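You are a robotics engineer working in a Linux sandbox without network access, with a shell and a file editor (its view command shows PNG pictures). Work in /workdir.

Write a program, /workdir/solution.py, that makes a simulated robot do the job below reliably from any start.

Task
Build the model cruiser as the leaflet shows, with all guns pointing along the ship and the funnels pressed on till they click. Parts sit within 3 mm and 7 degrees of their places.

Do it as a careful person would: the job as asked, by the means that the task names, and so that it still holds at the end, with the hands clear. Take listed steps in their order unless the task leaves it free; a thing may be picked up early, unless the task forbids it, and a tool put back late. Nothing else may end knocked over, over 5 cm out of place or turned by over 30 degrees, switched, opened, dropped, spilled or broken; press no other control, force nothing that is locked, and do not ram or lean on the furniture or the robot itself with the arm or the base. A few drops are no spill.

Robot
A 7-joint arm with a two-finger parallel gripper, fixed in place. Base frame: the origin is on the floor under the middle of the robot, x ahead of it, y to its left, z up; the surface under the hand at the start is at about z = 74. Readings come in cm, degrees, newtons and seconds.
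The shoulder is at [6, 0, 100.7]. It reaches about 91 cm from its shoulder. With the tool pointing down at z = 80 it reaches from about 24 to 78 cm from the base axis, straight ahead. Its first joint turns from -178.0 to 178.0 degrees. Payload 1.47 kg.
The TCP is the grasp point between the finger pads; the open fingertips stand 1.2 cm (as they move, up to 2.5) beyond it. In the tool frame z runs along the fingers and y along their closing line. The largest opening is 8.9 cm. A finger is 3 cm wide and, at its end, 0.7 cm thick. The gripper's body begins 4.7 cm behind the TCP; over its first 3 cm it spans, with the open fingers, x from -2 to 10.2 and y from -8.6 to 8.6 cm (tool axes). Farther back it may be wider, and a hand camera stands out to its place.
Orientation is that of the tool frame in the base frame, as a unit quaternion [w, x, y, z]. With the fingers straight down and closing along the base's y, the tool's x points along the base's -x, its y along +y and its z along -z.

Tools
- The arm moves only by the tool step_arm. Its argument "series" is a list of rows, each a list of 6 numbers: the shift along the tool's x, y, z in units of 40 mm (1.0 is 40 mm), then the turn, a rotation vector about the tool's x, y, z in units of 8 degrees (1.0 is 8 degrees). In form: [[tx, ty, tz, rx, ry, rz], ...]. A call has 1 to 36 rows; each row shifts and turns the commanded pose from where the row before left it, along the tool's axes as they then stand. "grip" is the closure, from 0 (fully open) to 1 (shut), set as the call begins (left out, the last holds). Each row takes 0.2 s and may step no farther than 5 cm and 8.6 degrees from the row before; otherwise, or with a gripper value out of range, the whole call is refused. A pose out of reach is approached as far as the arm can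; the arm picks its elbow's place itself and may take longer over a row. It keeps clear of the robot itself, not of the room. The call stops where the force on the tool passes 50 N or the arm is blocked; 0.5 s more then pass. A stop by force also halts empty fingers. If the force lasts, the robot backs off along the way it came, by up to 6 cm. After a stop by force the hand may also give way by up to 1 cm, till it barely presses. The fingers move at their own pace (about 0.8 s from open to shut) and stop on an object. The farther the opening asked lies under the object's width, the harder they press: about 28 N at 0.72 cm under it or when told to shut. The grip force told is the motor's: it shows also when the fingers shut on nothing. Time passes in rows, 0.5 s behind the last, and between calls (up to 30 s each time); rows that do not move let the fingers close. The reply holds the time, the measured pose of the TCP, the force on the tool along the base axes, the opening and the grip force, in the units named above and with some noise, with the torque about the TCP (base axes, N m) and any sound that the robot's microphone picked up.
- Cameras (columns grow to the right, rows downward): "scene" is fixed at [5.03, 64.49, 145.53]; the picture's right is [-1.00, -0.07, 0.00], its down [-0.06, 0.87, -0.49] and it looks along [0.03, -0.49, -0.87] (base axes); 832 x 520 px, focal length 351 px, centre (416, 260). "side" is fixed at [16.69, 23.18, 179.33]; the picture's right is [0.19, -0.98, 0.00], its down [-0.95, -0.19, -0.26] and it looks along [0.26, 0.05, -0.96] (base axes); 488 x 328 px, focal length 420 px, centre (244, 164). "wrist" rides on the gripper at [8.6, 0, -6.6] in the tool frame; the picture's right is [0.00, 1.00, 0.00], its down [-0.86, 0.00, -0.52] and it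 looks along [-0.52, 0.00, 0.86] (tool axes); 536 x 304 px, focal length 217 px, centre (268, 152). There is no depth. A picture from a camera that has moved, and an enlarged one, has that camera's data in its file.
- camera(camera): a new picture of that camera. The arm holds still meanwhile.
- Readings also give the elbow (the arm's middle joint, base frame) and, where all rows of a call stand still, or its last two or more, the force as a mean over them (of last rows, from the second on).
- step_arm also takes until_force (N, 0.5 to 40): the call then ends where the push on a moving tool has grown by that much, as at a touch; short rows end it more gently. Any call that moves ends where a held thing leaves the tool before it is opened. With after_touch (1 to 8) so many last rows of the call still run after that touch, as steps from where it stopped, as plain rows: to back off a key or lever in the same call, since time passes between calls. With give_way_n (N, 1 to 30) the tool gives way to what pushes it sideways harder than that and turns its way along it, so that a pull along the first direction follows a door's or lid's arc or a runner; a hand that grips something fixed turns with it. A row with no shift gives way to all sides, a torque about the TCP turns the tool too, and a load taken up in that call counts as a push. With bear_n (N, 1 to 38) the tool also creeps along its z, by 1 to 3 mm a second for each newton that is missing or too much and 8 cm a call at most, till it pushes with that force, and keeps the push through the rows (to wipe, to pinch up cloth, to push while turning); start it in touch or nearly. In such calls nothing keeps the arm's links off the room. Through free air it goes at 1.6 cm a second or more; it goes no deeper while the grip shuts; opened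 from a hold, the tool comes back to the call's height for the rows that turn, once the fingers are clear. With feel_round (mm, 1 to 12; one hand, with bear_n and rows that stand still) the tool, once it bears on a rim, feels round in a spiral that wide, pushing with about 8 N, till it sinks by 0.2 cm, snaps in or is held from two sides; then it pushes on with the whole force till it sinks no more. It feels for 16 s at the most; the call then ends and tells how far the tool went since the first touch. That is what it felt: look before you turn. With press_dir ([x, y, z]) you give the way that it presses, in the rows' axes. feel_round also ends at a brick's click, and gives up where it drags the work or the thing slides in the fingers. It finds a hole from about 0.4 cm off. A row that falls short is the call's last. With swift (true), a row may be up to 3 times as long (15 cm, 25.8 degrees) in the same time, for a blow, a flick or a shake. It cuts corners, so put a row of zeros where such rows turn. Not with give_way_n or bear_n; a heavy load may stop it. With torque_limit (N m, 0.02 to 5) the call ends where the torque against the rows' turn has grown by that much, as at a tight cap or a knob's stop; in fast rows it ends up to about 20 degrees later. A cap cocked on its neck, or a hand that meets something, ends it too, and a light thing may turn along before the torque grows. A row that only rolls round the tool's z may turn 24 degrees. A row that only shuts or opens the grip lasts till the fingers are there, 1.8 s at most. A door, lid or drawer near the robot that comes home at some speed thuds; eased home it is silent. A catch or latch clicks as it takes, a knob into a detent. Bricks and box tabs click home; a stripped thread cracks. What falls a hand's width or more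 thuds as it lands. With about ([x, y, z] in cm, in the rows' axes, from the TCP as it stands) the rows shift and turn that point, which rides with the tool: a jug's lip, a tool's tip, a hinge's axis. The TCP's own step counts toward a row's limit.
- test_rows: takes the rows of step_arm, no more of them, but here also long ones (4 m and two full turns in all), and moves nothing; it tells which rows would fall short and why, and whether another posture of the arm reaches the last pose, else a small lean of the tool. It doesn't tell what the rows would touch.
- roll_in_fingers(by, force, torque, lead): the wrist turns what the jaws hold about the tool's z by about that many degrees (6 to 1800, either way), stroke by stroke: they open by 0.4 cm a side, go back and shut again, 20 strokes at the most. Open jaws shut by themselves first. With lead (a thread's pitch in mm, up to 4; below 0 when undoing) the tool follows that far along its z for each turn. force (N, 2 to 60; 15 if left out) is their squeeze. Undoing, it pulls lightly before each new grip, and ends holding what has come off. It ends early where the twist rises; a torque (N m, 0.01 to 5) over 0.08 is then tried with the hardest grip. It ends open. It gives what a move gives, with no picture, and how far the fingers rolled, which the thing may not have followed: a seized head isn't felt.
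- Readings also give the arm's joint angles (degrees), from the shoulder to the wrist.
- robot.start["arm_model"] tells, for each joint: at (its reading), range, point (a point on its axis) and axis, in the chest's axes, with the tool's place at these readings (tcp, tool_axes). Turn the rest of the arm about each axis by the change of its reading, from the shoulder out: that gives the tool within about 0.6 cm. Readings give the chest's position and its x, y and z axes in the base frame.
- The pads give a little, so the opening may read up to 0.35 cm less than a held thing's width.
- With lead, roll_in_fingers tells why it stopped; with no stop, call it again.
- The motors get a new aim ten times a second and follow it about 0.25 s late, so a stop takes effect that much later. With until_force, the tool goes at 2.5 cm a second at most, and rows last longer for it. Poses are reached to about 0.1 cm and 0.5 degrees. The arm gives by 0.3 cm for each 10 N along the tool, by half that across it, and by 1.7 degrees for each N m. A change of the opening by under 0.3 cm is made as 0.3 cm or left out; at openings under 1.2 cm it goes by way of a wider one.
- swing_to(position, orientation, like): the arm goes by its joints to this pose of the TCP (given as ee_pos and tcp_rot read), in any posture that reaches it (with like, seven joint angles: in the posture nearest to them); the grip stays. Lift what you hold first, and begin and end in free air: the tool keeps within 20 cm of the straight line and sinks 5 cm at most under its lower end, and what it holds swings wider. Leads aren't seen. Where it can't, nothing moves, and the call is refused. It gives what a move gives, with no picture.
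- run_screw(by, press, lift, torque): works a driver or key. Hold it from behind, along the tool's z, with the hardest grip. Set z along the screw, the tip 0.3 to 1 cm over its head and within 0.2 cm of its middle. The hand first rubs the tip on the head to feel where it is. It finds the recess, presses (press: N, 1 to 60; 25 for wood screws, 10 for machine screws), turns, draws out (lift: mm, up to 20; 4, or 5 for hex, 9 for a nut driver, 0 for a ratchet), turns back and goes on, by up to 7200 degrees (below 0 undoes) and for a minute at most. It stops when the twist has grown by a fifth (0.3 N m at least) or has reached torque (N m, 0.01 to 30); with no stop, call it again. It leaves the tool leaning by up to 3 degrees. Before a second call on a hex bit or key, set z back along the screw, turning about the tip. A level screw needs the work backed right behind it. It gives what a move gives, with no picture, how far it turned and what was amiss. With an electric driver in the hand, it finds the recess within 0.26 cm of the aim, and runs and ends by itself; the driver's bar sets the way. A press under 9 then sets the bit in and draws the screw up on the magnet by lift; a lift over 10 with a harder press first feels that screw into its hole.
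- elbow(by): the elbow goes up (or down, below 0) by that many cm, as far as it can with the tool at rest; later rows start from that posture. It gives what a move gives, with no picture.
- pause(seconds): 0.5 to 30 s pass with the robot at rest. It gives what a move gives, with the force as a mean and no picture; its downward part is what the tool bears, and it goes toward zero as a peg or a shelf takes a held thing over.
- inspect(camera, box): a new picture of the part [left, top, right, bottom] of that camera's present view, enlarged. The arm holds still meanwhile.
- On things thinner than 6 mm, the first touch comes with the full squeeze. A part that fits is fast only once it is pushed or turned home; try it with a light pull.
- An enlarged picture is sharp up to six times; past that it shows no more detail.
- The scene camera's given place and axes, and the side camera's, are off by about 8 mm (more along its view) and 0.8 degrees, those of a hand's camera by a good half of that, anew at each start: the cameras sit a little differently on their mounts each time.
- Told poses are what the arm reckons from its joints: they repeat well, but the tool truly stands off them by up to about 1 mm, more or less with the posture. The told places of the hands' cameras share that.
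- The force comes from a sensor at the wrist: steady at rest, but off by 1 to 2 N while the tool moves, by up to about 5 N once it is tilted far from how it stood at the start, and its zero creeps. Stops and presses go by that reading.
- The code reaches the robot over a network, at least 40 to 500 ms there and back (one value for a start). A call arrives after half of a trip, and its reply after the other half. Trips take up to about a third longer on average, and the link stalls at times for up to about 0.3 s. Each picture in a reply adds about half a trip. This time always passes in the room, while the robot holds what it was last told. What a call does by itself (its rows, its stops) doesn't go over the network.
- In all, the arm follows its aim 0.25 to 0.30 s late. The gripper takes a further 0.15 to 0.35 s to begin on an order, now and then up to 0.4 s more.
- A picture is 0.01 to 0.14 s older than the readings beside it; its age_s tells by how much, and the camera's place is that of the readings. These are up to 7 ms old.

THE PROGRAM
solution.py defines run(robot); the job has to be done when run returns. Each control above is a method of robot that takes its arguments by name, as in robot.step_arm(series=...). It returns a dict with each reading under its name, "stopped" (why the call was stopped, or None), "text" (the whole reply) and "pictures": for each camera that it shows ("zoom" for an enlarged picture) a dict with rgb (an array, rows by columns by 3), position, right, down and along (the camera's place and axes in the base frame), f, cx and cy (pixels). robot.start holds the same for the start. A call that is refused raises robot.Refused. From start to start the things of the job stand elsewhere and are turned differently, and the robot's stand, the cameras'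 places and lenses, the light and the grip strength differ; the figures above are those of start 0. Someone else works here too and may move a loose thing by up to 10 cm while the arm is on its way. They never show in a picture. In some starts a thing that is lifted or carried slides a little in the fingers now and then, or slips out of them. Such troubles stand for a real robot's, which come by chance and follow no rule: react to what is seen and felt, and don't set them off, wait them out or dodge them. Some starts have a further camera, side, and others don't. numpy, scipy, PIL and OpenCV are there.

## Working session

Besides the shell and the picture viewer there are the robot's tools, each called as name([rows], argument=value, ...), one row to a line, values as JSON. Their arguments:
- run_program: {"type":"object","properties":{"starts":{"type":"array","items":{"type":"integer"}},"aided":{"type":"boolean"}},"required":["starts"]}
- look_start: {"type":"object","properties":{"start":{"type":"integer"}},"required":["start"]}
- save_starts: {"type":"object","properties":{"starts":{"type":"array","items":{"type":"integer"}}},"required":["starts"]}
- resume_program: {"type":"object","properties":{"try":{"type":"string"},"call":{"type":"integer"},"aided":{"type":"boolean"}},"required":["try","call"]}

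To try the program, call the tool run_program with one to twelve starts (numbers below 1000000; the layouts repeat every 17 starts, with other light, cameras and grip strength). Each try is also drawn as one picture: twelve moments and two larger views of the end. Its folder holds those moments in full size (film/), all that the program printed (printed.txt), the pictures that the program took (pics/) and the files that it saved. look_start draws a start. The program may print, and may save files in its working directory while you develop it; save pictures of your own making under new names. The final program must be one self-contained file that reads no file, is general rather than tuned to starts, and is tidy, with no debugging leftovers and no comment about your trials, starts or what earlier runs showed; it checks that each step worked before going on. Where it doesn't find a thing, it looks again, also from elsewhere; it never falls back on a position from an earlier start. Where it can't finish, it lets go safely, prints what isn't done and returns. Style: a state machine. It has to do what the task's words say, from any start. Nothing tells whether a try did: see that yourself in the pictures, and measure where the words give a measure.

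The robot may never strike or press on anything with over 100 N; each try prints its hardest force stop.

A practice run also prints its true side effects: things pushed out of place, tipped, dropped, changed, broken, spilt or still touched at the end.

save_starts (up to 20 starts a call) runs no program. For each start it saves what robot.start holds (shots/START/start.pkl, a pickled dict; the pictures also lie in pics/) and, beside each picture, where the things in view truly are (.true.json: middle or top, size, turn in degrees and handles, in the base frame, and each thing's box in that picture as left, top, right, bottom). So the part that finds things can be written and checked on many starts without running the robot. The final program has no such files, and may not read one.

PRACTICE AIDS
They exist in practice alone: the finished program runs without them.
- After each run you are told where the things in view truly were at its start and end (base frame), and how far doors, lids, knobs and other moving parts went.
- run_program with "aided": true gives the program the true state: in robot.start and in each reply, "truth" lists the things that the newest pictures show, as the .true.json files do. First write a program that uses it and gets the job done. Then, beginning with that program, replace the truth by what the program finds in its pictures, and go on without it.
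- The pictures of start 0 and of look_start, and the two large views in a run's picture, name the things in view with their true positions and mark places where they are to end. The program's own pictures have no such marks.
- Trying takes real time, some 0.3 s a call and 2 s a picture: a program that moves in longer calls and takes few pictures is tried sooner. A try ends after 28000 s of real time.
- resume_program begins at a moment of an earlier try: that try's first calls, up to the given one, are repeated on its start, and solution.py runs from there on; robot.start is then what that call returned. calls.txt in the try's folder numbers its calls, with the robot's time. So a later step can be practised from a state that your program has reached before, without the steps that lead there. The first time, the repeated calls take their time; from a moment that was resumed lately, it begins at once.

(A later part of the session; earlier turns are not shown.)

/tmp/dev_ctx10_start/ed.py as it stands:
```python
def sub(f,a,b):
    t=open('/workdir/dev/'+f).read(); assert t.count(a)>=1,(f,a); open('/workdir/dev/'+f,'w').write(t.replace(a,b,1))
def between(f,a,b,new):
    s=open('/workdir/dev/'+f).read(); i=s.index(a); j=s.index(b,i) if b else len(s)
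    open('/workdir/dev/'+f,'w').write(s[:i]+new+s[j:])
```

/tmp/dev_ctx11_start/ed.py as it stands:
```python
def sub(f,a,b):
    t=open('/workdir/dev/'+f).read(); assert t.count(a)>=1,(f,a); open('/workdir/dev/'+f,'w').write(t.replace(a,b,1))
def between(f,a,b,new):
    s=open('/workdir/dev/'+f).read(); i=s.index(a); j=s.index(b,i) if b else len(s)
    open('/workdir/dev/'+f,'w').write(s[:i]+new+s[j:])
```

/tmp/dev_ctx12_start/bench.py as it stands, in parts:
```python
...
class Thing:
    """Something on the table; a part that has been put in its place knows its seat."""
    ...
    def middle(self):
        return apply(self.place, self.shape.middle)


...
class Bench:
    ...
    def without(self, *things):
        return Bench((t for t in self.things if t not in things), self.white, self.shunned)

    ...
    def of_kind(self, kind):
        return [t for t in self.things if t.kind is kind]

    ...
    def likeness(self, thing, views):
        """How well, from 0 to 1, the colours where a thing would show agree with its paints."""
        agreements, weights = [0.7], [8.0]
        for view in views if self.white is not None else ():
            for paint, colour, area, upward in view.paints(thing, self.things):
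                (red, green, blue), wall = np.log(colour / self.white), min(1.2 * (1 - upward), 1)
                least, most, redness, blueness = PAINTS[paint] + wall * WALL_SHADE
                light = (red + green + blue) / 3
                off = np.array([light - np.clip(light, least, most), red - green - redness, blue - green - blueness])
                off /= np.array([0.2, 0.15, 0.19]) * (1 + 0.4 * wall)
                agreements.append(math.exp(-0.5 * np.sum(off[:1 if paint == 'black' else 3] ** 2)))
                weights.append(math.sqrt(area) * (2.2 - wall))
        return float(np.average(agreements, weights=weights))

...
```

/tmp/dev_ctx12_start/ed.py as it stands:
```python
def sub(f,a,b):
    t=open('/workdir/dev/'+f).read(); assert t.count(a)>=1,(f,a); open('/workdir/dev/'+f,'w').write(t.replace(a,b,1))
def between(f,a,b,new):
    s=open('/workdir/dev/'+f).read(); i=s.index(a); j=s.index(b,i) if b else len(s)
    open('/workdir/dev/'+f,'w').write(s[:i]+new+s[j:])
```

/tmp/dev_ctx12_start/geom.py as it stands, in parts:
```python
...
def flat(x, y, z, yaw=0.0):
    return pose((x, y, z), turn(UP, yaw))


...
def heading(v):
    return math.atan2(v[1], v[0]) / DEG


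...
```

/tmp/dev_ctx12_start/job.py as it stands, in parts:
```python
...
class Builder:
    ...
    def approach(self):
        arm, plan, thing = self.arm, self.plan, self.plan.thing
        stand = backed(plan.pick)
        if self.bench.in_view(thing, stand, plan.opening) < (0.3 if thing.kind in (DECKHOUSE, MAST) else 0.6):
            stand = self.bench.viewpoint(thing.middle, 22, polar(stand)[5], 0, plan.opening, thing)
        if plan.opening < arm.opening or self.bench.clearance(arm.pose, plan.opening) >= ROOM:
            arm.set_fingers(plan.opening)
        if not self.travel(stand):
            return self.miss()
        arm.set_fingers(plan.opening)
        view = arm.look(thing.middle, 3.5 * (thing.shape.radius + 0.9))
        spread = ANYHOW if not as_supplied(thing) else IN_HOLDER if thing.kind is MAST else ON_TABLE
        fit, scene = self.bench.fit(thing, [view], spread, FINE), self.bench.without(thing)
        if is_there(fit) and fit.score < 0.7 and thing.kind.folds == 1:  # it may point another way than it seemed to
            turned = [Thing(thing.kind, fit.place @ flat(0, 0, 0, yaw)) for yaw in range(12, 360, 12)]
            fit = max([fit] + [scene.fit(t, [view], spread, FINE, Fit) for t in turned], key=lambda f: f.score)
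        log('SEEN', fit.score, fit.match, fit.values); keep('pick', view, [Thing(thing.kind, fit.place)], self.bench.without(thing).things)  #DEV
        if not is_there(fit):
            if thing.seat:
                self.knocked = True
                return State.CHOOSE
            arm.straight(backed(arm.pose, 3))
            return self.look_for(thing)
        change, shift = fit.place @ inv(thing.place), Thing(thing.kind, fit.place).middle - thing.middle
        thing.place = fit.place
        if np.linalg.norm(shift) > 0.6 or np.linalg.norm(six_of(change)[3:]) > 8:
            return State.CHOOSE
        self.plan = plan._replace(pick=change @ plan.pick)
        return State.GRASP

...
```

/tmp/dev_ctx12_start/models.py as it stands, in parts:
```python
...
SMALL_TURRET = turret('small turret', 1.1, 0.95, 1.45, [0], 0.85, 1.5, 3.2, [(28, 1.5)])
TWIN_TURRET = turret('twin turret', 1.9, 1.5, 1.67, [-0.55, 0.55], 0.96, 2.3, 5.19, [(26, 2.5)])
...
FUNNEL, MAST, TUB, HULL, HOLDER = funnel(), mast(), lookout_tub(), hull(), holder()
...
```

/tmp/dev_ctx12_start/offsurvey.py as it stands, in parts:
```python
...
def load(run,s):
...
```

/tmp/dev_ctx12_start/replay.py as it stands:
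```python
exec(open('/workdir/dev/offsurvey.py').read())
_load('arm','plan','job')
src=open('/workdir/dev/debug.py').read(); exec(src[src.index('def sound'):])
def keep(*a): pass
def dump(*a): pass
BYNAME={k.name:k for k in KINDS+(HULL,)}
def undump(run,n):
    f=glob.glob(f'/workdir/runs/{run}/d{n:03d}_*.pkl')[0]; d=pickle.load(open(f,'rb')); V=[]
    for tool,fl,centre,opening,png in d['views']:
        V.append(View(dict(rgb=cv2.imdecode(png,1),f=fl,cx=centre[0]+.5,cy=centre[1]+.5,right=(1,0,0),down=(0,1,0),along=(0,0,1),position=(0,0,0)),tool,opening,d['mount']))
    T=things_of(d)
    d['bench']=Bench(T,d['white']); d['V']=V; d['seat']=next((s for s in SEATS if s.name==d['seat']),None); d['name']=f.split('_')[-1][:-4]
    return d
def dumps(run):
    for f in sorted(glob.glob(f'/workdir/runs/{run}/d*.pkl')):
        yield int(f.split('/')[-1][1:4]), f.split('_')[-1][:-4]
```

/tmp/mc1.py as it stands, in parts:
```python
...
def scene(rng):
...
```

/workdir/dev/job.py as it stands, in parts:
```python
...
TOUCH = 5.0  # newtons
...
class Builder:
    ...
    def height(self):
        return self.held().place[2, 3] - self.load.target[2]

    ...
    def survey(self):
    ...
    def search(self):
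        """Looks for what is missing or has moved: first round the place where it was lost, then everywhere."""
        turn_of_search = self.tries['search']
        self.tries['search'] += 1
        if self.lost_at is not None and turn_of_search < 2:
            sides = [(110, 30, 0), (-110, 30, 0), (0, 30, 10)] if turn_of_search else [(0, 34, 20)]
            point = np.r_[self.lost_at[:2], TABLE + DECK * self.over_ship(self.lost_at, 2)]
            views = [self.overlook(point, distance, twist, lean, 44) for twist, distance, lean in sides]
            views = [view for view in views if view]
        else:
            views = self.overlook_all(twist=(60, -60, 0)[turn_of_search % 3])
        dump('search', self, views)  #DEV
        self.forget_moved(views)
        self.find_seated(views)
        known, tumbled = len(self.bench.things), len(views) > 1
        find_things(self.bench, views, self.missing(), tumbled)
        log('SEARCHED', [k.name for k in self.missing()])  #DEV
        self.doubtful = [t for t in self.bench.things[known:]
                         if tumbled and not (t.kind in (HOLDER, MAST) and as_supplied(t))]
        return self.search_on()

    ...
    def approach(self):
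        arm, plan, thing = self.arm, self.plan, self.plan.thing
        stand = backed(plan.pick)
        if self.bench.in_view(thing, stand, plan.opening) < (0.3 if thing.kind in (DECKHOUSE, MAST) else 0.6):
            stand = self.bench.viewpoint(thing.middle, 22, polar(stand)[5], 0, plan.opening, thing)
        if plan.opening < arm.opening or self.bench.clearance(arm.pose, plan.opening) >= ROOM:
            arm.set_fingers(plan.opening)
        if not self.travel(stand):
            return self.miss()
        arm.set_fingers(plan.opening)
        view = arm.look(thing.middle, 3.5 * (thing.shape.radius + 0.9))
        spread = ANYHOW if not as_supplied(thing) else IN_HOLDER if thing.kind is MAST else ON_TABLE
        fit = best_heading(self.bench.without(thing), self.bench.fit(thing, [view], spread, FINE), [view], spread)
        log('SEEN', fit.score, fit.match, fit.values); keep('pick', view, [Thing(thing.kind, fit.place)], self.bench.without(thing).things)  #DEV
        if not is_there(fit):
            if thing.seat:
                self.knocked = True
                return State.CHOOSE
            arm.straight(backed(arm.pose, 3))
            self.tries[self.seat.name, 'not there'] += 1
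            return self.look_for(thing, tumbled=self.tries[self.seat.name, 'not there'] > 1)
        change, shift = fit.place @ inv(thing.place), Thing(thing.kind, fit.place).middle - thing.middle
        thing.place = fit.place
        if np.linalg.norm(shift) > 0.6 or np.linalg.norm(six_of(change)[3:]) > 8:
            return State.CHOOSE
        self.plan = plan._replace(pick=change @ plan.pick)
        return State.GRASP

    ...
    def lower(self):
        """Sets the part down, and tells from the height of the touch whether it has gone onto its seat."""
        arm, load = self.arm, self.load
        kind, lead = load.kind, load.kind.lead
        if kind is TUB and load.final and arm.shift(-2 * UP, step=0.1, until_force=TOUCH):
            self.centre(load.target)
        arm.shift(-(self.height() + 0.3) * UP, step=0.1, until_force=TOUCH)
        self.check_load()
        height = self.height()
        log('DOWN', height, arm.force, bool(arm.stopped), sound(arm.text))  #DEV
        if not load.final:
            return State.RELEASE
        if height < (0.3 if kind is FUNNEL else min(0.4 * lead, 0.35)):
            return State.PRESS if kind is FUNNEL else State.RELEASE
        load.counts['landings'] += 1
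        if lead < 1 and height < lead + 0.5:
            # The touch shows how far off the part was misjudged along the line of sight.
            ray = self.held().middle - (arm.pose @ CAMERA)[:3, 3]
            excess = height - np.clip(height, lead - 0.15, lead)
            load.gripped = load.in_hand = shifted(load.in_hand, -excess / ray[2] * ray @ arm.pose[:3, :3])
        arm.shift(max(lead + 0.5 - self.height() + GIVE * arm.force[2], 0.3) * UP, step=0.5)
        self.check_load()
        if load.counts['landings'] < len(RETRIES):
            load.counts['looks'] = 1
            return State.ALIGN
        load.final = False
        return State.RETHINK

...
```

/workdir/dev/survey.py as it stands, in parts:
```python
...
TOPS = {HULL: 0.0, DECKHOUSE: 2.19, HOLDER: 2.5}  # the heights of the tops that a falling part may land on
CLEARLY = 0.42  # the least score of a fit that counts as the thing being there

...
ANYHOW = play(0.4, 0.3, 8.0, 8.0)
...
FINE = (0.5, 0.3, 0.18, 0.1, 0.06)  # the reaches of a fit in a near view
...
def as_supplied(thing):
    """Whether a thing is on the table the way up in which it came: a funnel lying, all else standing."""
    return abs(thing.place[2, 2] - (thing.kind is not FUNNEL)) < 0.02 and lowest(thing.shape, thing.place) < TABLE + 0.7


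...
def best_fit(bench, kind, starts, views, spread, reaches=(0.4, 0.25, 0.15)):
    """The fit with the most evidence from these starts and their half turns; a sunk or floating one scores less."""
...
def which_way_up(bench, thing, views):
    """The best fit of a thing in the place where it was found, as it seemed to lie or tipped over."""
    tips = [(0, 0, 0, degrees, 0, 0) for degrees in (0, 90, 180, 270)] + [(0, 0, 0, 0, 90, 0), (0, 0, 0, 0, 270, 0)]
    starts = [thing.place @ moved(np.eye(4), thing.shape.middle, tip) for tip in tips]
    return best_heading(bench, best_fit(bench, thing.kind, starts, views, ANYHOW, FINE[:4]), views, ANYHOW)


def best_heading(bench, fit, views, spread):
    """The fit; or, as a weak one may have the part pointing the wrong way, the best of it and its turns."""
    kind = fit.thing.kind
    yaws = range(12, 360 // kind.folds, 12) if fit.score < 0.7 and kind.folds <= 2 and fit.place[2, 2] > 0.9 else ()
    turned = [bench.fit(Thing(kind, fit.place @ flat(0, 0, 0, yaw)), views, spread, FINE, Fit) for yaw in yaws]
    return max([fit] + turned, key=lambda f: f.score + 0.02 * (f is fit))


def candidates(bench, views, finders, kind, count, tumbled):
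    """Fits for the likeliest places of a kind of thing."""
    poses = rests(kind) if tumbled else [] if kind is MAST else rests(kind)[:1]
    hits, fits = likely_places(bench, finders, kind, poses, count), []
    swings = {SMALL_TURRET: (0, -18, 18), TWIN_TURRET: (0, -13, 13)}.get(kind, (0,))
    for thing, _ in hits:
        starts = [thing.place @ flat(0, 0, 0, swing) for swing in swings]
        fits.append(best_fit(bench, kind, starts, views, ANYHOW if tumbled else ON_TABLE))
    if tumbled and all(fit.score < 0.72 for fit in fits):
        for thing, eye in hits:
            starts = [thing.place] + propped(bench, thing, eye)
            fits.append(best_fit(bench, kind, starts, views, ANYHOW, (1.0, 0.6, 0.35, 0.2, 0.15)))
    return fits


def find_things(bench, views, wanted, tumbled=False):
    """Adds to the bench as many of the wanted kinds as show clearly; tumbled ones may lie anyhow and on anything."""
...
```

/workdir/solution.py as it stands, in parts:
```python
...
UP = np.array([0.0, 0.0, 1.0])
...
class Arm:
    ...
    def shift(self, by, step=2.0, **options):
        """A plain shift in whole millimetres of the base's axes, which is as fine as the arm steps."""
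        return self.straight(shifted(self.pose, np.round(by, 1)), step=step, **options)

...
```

```bash
cd /workdir; python3 - <<'E'
exec(open('/workdir/dev/ed.py').read())
s=open('dev/survey.py').read()
a=s.index("    return best_heading(bench, best_fit("); b=s.index("def candidates")
s=s[:a]+'''    starts += [thing.place @ flat(0, 0, 0, swing) for swing in SWINGS.get(thing.kind, ())]
    return best_fit(bench, thing.kind, starts, views, ANYHOW, FINE[:4])


'''+s[b:]
open('dev/survey.py','w').write(s)
sub('survey.py','''    swings = {SMALL_TURRET: (0, -18, 18), TWIN_TURRET: (0, -13, 13)}.get(kind, (0,))
''','')
sub('survey.py',"for swing in swings]","for swing in (0, *SWINGS.get(kind, ()))]")
sub('survey.py','''CLEARLY = 0.42''','''SWINGS = {SMALL_TURRET: (-18, 18), TWIN_TURRET: (-13, 13)}  # by which a fit of thin guns may be off
CLEARLY = 0.42''')
sub('job.py','''        fit = best_heading(self.bench.without(thing), self.bench.fit(thing, [view], spread, FINE), [view], spread)
''','''        fit, scene = self.bench.fit(thing, [view], spread, FINE), self.bench.without(thing)
        if fit.score < 0.7 and thing.kind.folds == 1:  # it may point another way than it seemed to
            turned = [Thing(thing.kind, fit.place @ flat(0, 0, 0, yaw)) for yaw in range(12, 360, 12)]
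            fit = max([fit] + [scene.fit(t, [view], spread, FINE, Fit) for t in turned], key=lambda f: f.score)
''')
sub('bench.py','''                light = (red + green + blue) / 3
''','''                if red > -0.05:  # as bright as white, where the camera may clip
                    redness = min(redness, red - green)
                light = (red + green + blue) / 3
''')
sub('job.py','''                         if tumbled and not (t.kind in (HOLDER, MAST) and as_supplied(t))]''','''                         if tumbled and not (t.kind in (HOLDER, MAST) and t.place[2, 2] > 0.98)]''')
E
dev/b; cat > /tmp/h4.py <<'E'
exec(open('/workdir/dev/replay.py').read())
def log(*a): pass
d=undump('042_start126',23); B=d['bench']; n=len(B.things); find_things(B,d['V'],[TWIN_TURRET]); t=B.things[-1]; print(t.kind.name,t.middle,heading(t.place[:,0]))
for n in (1,3,5):
    d=undump('042_start124',n); B=d['bench']; B=B.without(*B.of_kind(HOLDER),*B.of_kind(MAST)); k=len(B.things); t0=time.time(); find_things(B,d['V'],[HOLDER,MAST,MAST],True)
    print(n,round(time.time()-t0),[(t.kind.name,t.middle.round(2),as_supplied(t)) for t in B.things[k:]])
E
python3 /tmp/h4.py; python3 /tmp/sv.py 042_start12{1,2,3,4,5,6} & python3 /tmp/sv.py 042_start1{27,28,29,30,31,32}; wait
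```

```text
2485 ../solution.py
twin turret [55.884 12.381 74.922] -133.97241830328727
1 1 [('mast holder', array([73.75, 27.34, 75.38]), np.True_), ('mast', array([72.57, 25.25, 80.62]), np.True_), ('mast', array([74.86, 29.47, 80.63]), np.True_)]
3 1 [('mast holder', array([73.65, 27.33, 75.27]), np.True_), ('mast', array([74.78, 29.48, 80.52]), np.True_), ('mast', array([72.53, 25.26, 80.51]), np.True_)]
5 1 [('mast holder', array([73.7 , 27.32, 75.25]), np.True_), ('mast', array([74.87, 29.46, 80.5 ]), np.True_), ('mast', array([72.54, 25.26, 80.5 ]), np.True_)]
042_start121 8s missing [] weak [('mast', 0.51), ('mast', 0.66), ('twin turret', 0.68), ('small turret', 0.69)] bad []
042_start127 9s missing [] weak [('mast', 0.56), ('mast', 0.6), ('twin turret', 0.69), ('small turret', 0.69)] bad []
042_start122 8s missing [] weak [('mast', 0.56), ('twin turret', 0.68), ('mast', 0.69), ('funnel', 0.72)] bad []
042_start128 8s missing [] weak [('mast', 0.66), ('small turret', 0.66), ('twin turret', 0.67), ('small turret', 0.68)] bad []
042_start123 8s missing [] weak [('mast', 0.62), ('twin turret', 0.64), ('small turret', 0.64), ('small turret', 0.65)] bad []
042_start129 8s missing [] weak [('bridge', 0.69), ('mast', 0.7), ('small turret', 0.72), ('deckhouse', 0.73)] bad []
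042_start124 8s missing [] weak [('mast', 0.5), ('mast', 0.52), ('small turret', 0.62), ('bridge', 0.66)] bad []
042_start130 9s missing [] weak [('mast', 0.45), ('mast', 0.58), ('funnel', 0.66), ('twin turret', 0.7)] bad []
042_start125 9s missing [] weak [('small turret', 0.63), ('mast', 0.64), ('small turret', 0.66), ('twin turret', 0.67)] bad []
042_start131 8s missing [] weak [('mast', 0.54), ('mast', 0.59), ('funnel', 0.69), ('bridge', 0.69)] bad []
042_start126 8s missing [] weak [('bridge', 0.5), ('deckhouse', 0.57), ('funnel', 0.59), ('twin turret', 0.6)] bad []
042_start132 8s missing [] weak [('small turret', 0.64), ('twin turret', 0.67), ('twin turret', 0.68), ('small turret', 0.69)] bad []
```

```bash
cd /workdir; sed -n 145,310p runs/042_start129/log.txt | grep -v "STATE\|dump" | cut -c1-150 | sed -n 1,62p; python3 - <<'E'
import cv2,numpy as np,re
L=open('runs/042_start129/log.txt').read().split('\n')[145:310]
ks=[int(l.split()[-1]) for l in L if 'kept' in l]; print(ks)
import glob
ims=[cv2.imread(glob.glob('runs/042_start129/k%03d_*'%k)[0]) for k in (ks[0],ks[2],ks[3],ks[5])]
cv2.imwrite('v/m.png',cv2.resize(np.vstack([np.hstack(ims[i:i+2]) for i in range(0,len(ims),2)]),None,fx=1.25,fy=1.25))
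E
```

```text
  16.9 PLAN small turret cost 2.5 w 1.9/3.6 lean 15 15 str 43.6 63.1 tw 77 92 tilt 0.0 pad [ 1.  -0.   2.9] at [19.07 50.27 74.82] True
  16.9    . [41.69 54.07 88.85] w 3.65 0.1 F [ 0.8  0.3 -0.3] j [ 35.  44.  34.  73. -24.  70. -65.]  
  17.0    . [ 40.27  51.7  105.98] w 3.65 0.1 F [ 0.2  0.4 -0.3] j [ 37.  37.  35.  56. -20.  93. -68.]  
  17.0    . [ 40.23  51.75 106.01] w 3.65 0.0 F [ 0.6  0.5 -0.4] j [ 56.  33.   2.  56.  -1.  91. -77.]  
  17.0    . [21.05 49.2  83.15] w 3.65 0.0 F [ 0.2  0.  -0.1] j [ 74.  18.  -6. 118.  25.  44.  78.]  
  17.0    . [20.93 49.24 81.94] w 3.65 0.1 F [ 0.3 -0.1 -0.5] j [ 74.  20.  -6. 118.  25.  43.  78.]  
  17.0    . [20.93 49.22 81.95] w 3.65 0.0 F [ 0.3 -0.1 -0.5] j [ 74.  20.  -6. 119.  25.  43.  78.]  
  17.0    . [20.93 49.22 81.95] w 3.65 0.1 F [ 0.3 -0.1 -0.6] j [ 74.  20.  -6. 119.  25.  43.  78.]  
  17.0 SEEN 0.745 0.769 [-0.05 -0.09  0.03 -0.01 -0.08  0.82  0.  ]
  17.0    kept 5
  17.0    . [20.39 49.55 79.66] w 3.65 0.2 F [ 0.1  0.  -0.4] j [ 74.  22.  -5. 119.  26.  40.  76.]  
  17.0    . [19.78 49.77 77.11] w 3.65 0.0 F [ 0.3 -0.3 -0.5] j [ 74.  26.  -3. 119.  28.  37.  75.]  
  17.1    . [19.79 49.77 77.13] w 1.89 28.0 F [ 0.3 -0.4 -0.3] j [ 74.  26.  -3. 119.  28.  37.  75.]  
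  17.1 GRIP 1.89 1.9 28.0 [-0.02 -0.02 -0.02]
  17.1 LIFT [array([0. , 0. , 3.5])]
  17.1    . [19.78 49.76 80.63] w 1.89 27.9 F [ 0.7 -0.1 -0.5] j [ 74.  21.  -4. 119.  26.  41.  78.]  
  17.1    . [46.21 58.95 87.87] w 1.89 28.3 F [ 0.6  0.1 -0.7] j [55. 58. -9. 45. 23. 77. 90.]  
  17.2    . [46.22 58.93 87.86] w 1.89 27.8 F [ 0.6  0.2 -0.7] j [55. 58. -9. 45. 23. 77. 90.]  
  17.7 HELD small turret 0.724 [-0.01  0.03  0.05  0.21  0.75  0.2   0.01]
  17.9 SHIP 0.877 [-0.02 -0.04 -0.02 -0.07 -0.01 -0.01  0.  ]
  18.0 BASE 0.902 [ 0.   -0.    0.   -0.04 -0.02  0.    0.  ]
  18.0    kept 6
  18.0 ERROR 0.138 [-0.13  0.02  2.69  0.2  -0.56 -0.08]
  18.0    . [46.32 58.81 85.27] w 1.89 28.1 F [ 0.2 -0.2 -0.7] j [54. 59. -8. 47. 24. 74. 89.]  
  18.0    . [46.31 58.77 85.19] w 1.89 28.6 F [ 0.3 -0.3 -0.7] j [54. 59. -8. 47. 24. 74. 89.]  
  18.5 HELD small turret 0.765 [ 0.02  0.03  0.01  0.12  1.01  0.11 -0.  ]
  18.7 SHIP 0.877 [-0.04 -0.05 -0.03 -0.11  0.   -0.02  0.  ]
  18.8 BASE 0.893 [ 0.    0.   -0.   -0.01  0.    0.    0.  ]
  18.8    kept 7
  18.8 ERROR 0.092 [ 0.09 -0.02  0.06 -0.23 -0.51  0.09]
  18.8    . [46.3  58.88 85.18] w 1.89 27.9 F [ 0.2 -0.1 -0.5] j [54. 60. -8. 47. 24. 74. 90.]  
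  18.8 LEFT [-0.04 -0.03]
  18.8    . [46.32 58.85 84.5 ] w 1.89 27.9 F [ 0.5 -0.4 -0.6] j [54. 60. -8. 47. 24. 73. 89.] stopped in row 11: the force on the tool changed by as 
  18.8 DOWN 0.474 [ 0.5 -0.4 -0.6] True 
  18.8    . [46.31 58.87 85.12] w 1.89 28.0 F [ 0.3  0.1 -0.7] j [54. 60. -8. 47. 24. 74. 90.]  
  18.8    . [46.31 58.88 85.11] w 1.89 27.9 F [ 0.3  0.1 -0.6] j [54. 60. -8. 47. 24. 74. 90.]  
  19.4 HELD small turret 0.769 [-0.    0.    0.   -0.    0.09  0.04  0.  ]
  19.5 SHIP 0.875 [-0.04 -0.04 -0.03 -0.11 -0.01 -0.03  0.01]
  19.6 BASE 0.889 [-0.   -0.   -0.   -0.01 -0.    0.    0.  ]
  19.6    kept 8
  19.6 ERROR 0.053 [ 0.02  0.05 -0.02 -0.26 -0.59  0.05]
  19.6 LEFT [-0.05 -0.02]
  19.7    . [46.32 58.86 84.52] w 1.89 28.2 F [ 0.2 -0.4  0.1] j [54. 60. -8. 47. 24. 73. 89.] stopped in row 12: the force on the tool changed by as 
  19.7 DOWN 0.491 [ 0.2 -0.4  0.1] True 
  19.7    . [46.3  58.91 85.08] w 1.89 27.9 F [ 0.7 -0.2 -0.3] j [54. 60. -8. 46. 24. 74. 90.]  
  19.7    . [46.3  58.92 85.1 ] w 1.89 28.0 F [ 0.7  0.  -0.3] j [54. 60. -8. 46. 24. 74. 90.]  
  20.2 HELD small turret 0.76 [-0.    0.   -0.    0.07  0.24  0.    0.  ]
  20.4 SHIP 0.871 [-0.03 -0.03 -0.02 -0.1   0.   -0.03  0.01]
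  20.5 BASE 0.887 [-0.    0.   -0.   -0.02  0.    0.    0.  ]
  20.5    kept 9
  20.5 ERROR 0.058 [-0.01  0.06 -0.03 -0.18 -0.85  0.03]
  20.5    . [46.31 58.81 85.16] w 1.89 27.6 F [ 0.6 -0.1 -0.5] j [54. 58. -8. 49. 24. 72. 88.]  
  20.5    . [46.21 58.91 85.17] w 1.89 27.5 F [ 0.4 -0.2 -0.4] j [54. 58. -8. 49. 24. 72. 89.]  
  20.5 LEFT [-0.03  0.01]
  20.5    . [46.23 58.97 84.73] w 1.89 28.1 F [0.7 0.  0.1] j [54. 59. -8. 49. 24. 72. 89.] stopped in row 10: the force on the tool changed by as muc
  20.5 DOWN 0.694 [0.7 0.  0.1] True 
  20.5    . [46.21 58.91 85.22] w 1.89 27.9 F [ 0.4  0.  -0.3] j [54. 58. -8. 49. 24. 72. 89.]  
  20.5    . [46.21 58.92 85.21] w 1.89 27.8 F [ 0.3  0.2 -0.2] j [54. 58. -8. 49. 24. 72. 89.]  
  21.0 HELD small turret 0.751 [ 0.06 -0.   -0.05  0.08 -0.   -0.01  0.01]
  21.2 SHIP 0.877 [-0.03 -0.03 -0.01 -0.03  0.01 -0.05  0.01]
  21.3 BASE 0.895 [-0.    0.   -0.   -0.01  0.    0.    0.  ]
  21.3    kept 10
[5, 6, 7, 8, 9, 10, 11, 12, 13, 14]
```

View /workdir/v/m.png

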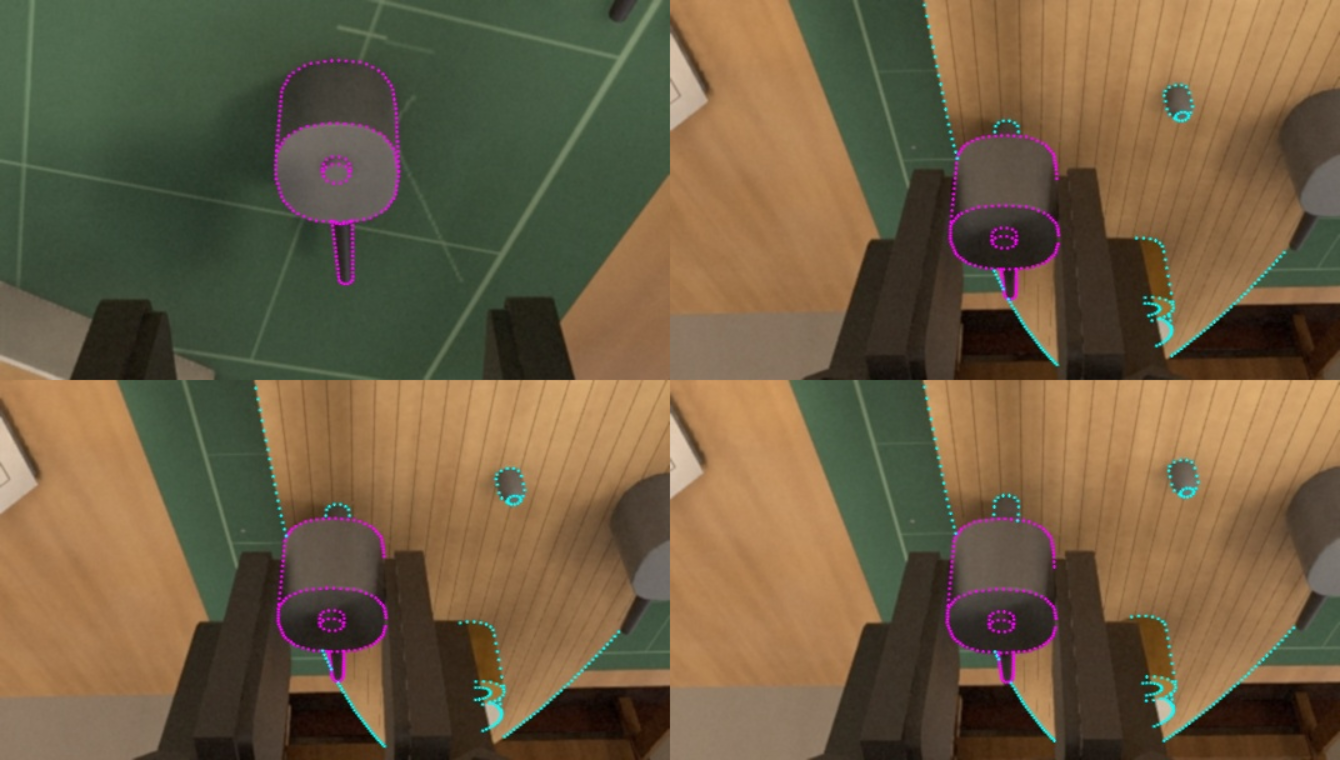

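```bash
cd /workdir; sed -n 884,1100p runs/042_start125/log.txt | grep -B1 "DOWN\|PLAN\|PRESS " | grep -v "^--\|STATE" | cut -c1-130 | head -34; python3 - <<'E'
import cv2,numpy as np,re,glob
L=open('runs/042_start125/log.txt').read().split('\n')[884:1030]
ks=[int(l.split()[-1]) for l in L if 'kept' in l]; print(ks)
ims=[cv2.imread(glob.glob('runs/042_start125/k%03d_*'%k)[0]) for k in (ks[0],ks[2],ks[4],ks[7])]
cv2.imwrite('v/m.png',cv2.resize(np.vstack([np.hstack(ims[i:i+2]) for i in range(0,len(ims),2)]),None,fx=1.25,fy=1.25))
E
python3 - <<'E'
import glob,re,collections
H=collections.defaultdict(list)
for run in sorted(glob.glob('runs/03[368]_start*')+glob.glob('runs/042_start*')):
    seq=[];kind=None;final=False
    for l in list(open(run+'/log.txt'))+['PLAN x cost']:
        m=re.search(r'PLAN (.*?) cost',l)
        if m:
            if len(seq)>1: H[kind].append(run[14:]+':'+','.join(seq))
            seq=[];kind=m.group(1)
        m=re.search(r'DOWN (-?[\d.]+)',l)
        if m: seq.append('%.2f'%float(m.group(1)))
for k,v in H.items(): print(k,len(v),' '.join(v))
E
```

```text
  67.0 PLAN funnel cost 10.1 w 2.4/4.1 lean 33 60 str 61.2 60.2 tw 7 -119 tilt 0.0 pad [-1.9  0.   4. ] at [20.83 56.   75.26] Tru
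  75.4    . [56.69 46.83 87.48] w 2.41 23.6 F [-0.6 -0.6  0.4] j [  17.   54.   16.   68.   50.   70. -115.] stopped in row 12: th
  75.4 DOWN 0.513 [-0.6 -0.6  0.4] True 
  76.9    . [56.81 46.74 87.47] w 2.41 23.7 F [-0.2 -0.8  0.1] j [  17.   55.   16.   68.   50.   71. -115.] stopped in row 12: th
  76.9 DOWN 0.508 [-0.2 -0.8  0.1] True 
  78.3    . [56.73 46.85 87.48] w 2.41 23.6 F [-0.3 -0.7  0. ] j [  17.   55.   16.   68.   50.   70. -115.] stopped in row 12: th
  78.3 DOWN 0.494 [-0.3 -0.7  0. ] True 
  79.7    . [56.86 46.68 87.46] w 2.41 23.9 F [-0.3 -0.8  0. ] j [  16.   55.   17.   67.   50.   71. -115.] stopped in row 12: th
  79.7 DOWN 0.466 [-0.3 -0.8  0. ] True 
  81.2    . [56.71 46.79 87.47] w 2.41 23.8 F [-0.5 -0.8  0.2] j [  16.   55.   17.   68.   50.   71. -115.] stopped in row 11: th
  81.2 DOWN 0.489 [-0.5 -0.8  0.2] True 
  82.7    . [56.94 46.89 87.33] w 2.41 24.0 F [-0.3 -0.5  0. ] j [  15.   57.   18.   66.   51.   72. -115.] stopped in row 12: th
  82.7 DOWN 0.587 [-0.3 -0.5  0. ] True 
  83.7    . [56.68 47.19 87.35] w 2.41 24.1 F [-0.4 -0.5  0.3] j [  16.   56.   18.   67.   51.   71. -115.] stopped in row 10: th
  83.7 DOWN 0.555 [-0.4 -0.5  0.3] True 
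  84.6    . [56.87 46.71 87.33] w 2.41 23.8 F [-0.4 -0.7 -0.1] j [  15.   56.   19.   67.   51.   71. -116.] stopped in row 13: th
  84.6 DOWN 0.566 [-0.4 -0.7 -0.1] True 
  90.4    . [27.9  46.24 77.61] w 2.41 23.9 F [-0.7 -1.   4.4] j [ 85.  55.  -2.  80. -42.  93. 147.]  
  90.4 DOWN -0.108 [-0.7 -1.   4.4] False 
  90.9 PLAN funnel cost 0.6 w 2.4/4.1 lean 7 7 str 46.2 60.2 tw 27 132 tilt 0.0 pad [-0.  -0.   4.6] at [29.35 44.66 76.7 ] True
  94.5    . [55.8  48.   87.81] w 2.44 24.0 F [-1.1 -1.2  3.7] j [ 43.  46.  -2.  66.   7.  64. 131.]  
  94.5 DOWN 0.101 [-1.1 -1.2  3.7] False 
  94.5    . [55.77 48.08 87.68] w 2.44 24.3 F [-0.5 -0.6  1. ] j [ 43.  46.  -2.  65.   8.  64. 131.] stopped in row 16: the force
  94.5 PRESS -0.057 [-0.5 -0.6  1. ] True heard: snap
[71, 72, 73, 74, 75, 76, 77, 78, 79, 80]
funnel 9 79:0.37,0.15 83:0.46,0.12 92:0.64,0.60,0.17 106:0.47,0.17 114:0.61,0.59,0.13 119:0.61,0.58,0.11 124:0.52,0.55,0.06 125:0.51,0.51,0.49,0.47,0.49,0.59,0.56,0.57,-0.11 131:0.55,0.55,0.04
lookout tub 3 86:3.96,-0.03 103:4.06,4.06,4.07,0.08 120:4.02,4.01,0.06
small turret 10 89:0.73,0.03 81:0.48,0.08 82:0.51,0.51,0.69,0.10 90:0.38,0.14 92:0.47,0.48,0.68,0.07 106:0.40,0.71,0.61,0.45,0.11 109:0.42,0.54,0.70,0.05 120:0.70,0.04 123:0.44,0.10 129:0.47,0.49,0.69,0.60,0.64,0.62,0.62,0.63,-0.01
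twin turret 1 77:0.50,0.10
wheelhouse 1 92:0.32,-0.01
lifeboat 2 120:0.56,-0.08 129:0.22,0.02
bridge 1 123:0.50,0.01
```

View /workdir/v/m.png

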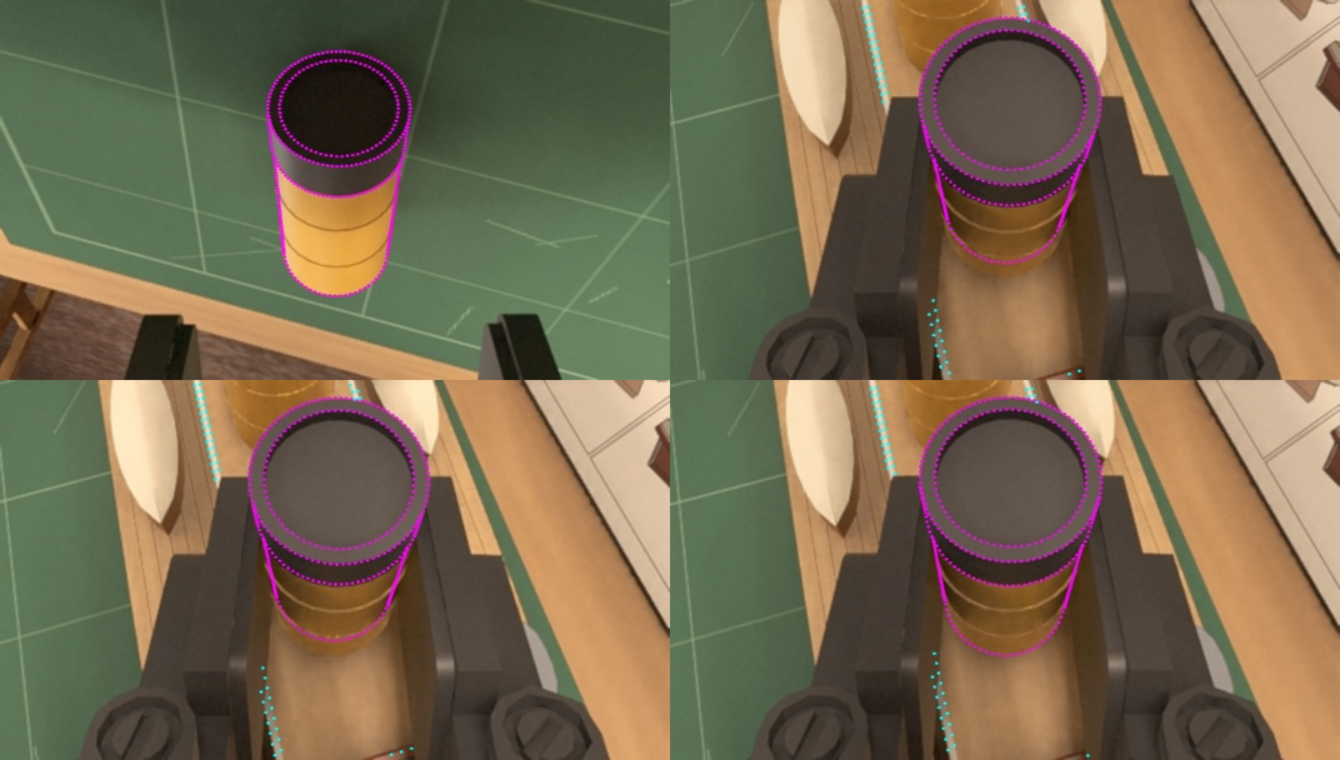

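```bash
cd /workdir; python3 - <<'E'
exec(open('/workdir/dev/ed.py').read())
sub('job.py','''        arm.shift(-(self.height() + 0.3) * UP, step=0.1, until_force=TOUCH)
''','''        firmly = load.final and lead < 1 and load.counts['landings'] > 0  # so that it slides down a chamfer
        arm.shift(-(self.height() + 0.3) * UP, step=0.1, until_force=2 * TOUCH if firmly else TOUCH)
''')
E
dev/b final; awk 'length>120' solution.py; grep -c DEV solution.py; python3 -c "import solution"; cp solution.py /tmp/final_v2.py; dev/b; grep -n "^TROUBLE\|^DROP_Y\|^RESUME" solution.py
```

```text
2361 ../solution.py
0
2486 ../solution.py
47:RESUME = None  #DEV
80:TROUBLE = 0  #DEV
82:DROP_Y, STOP_AT = None, None  #DEV
```

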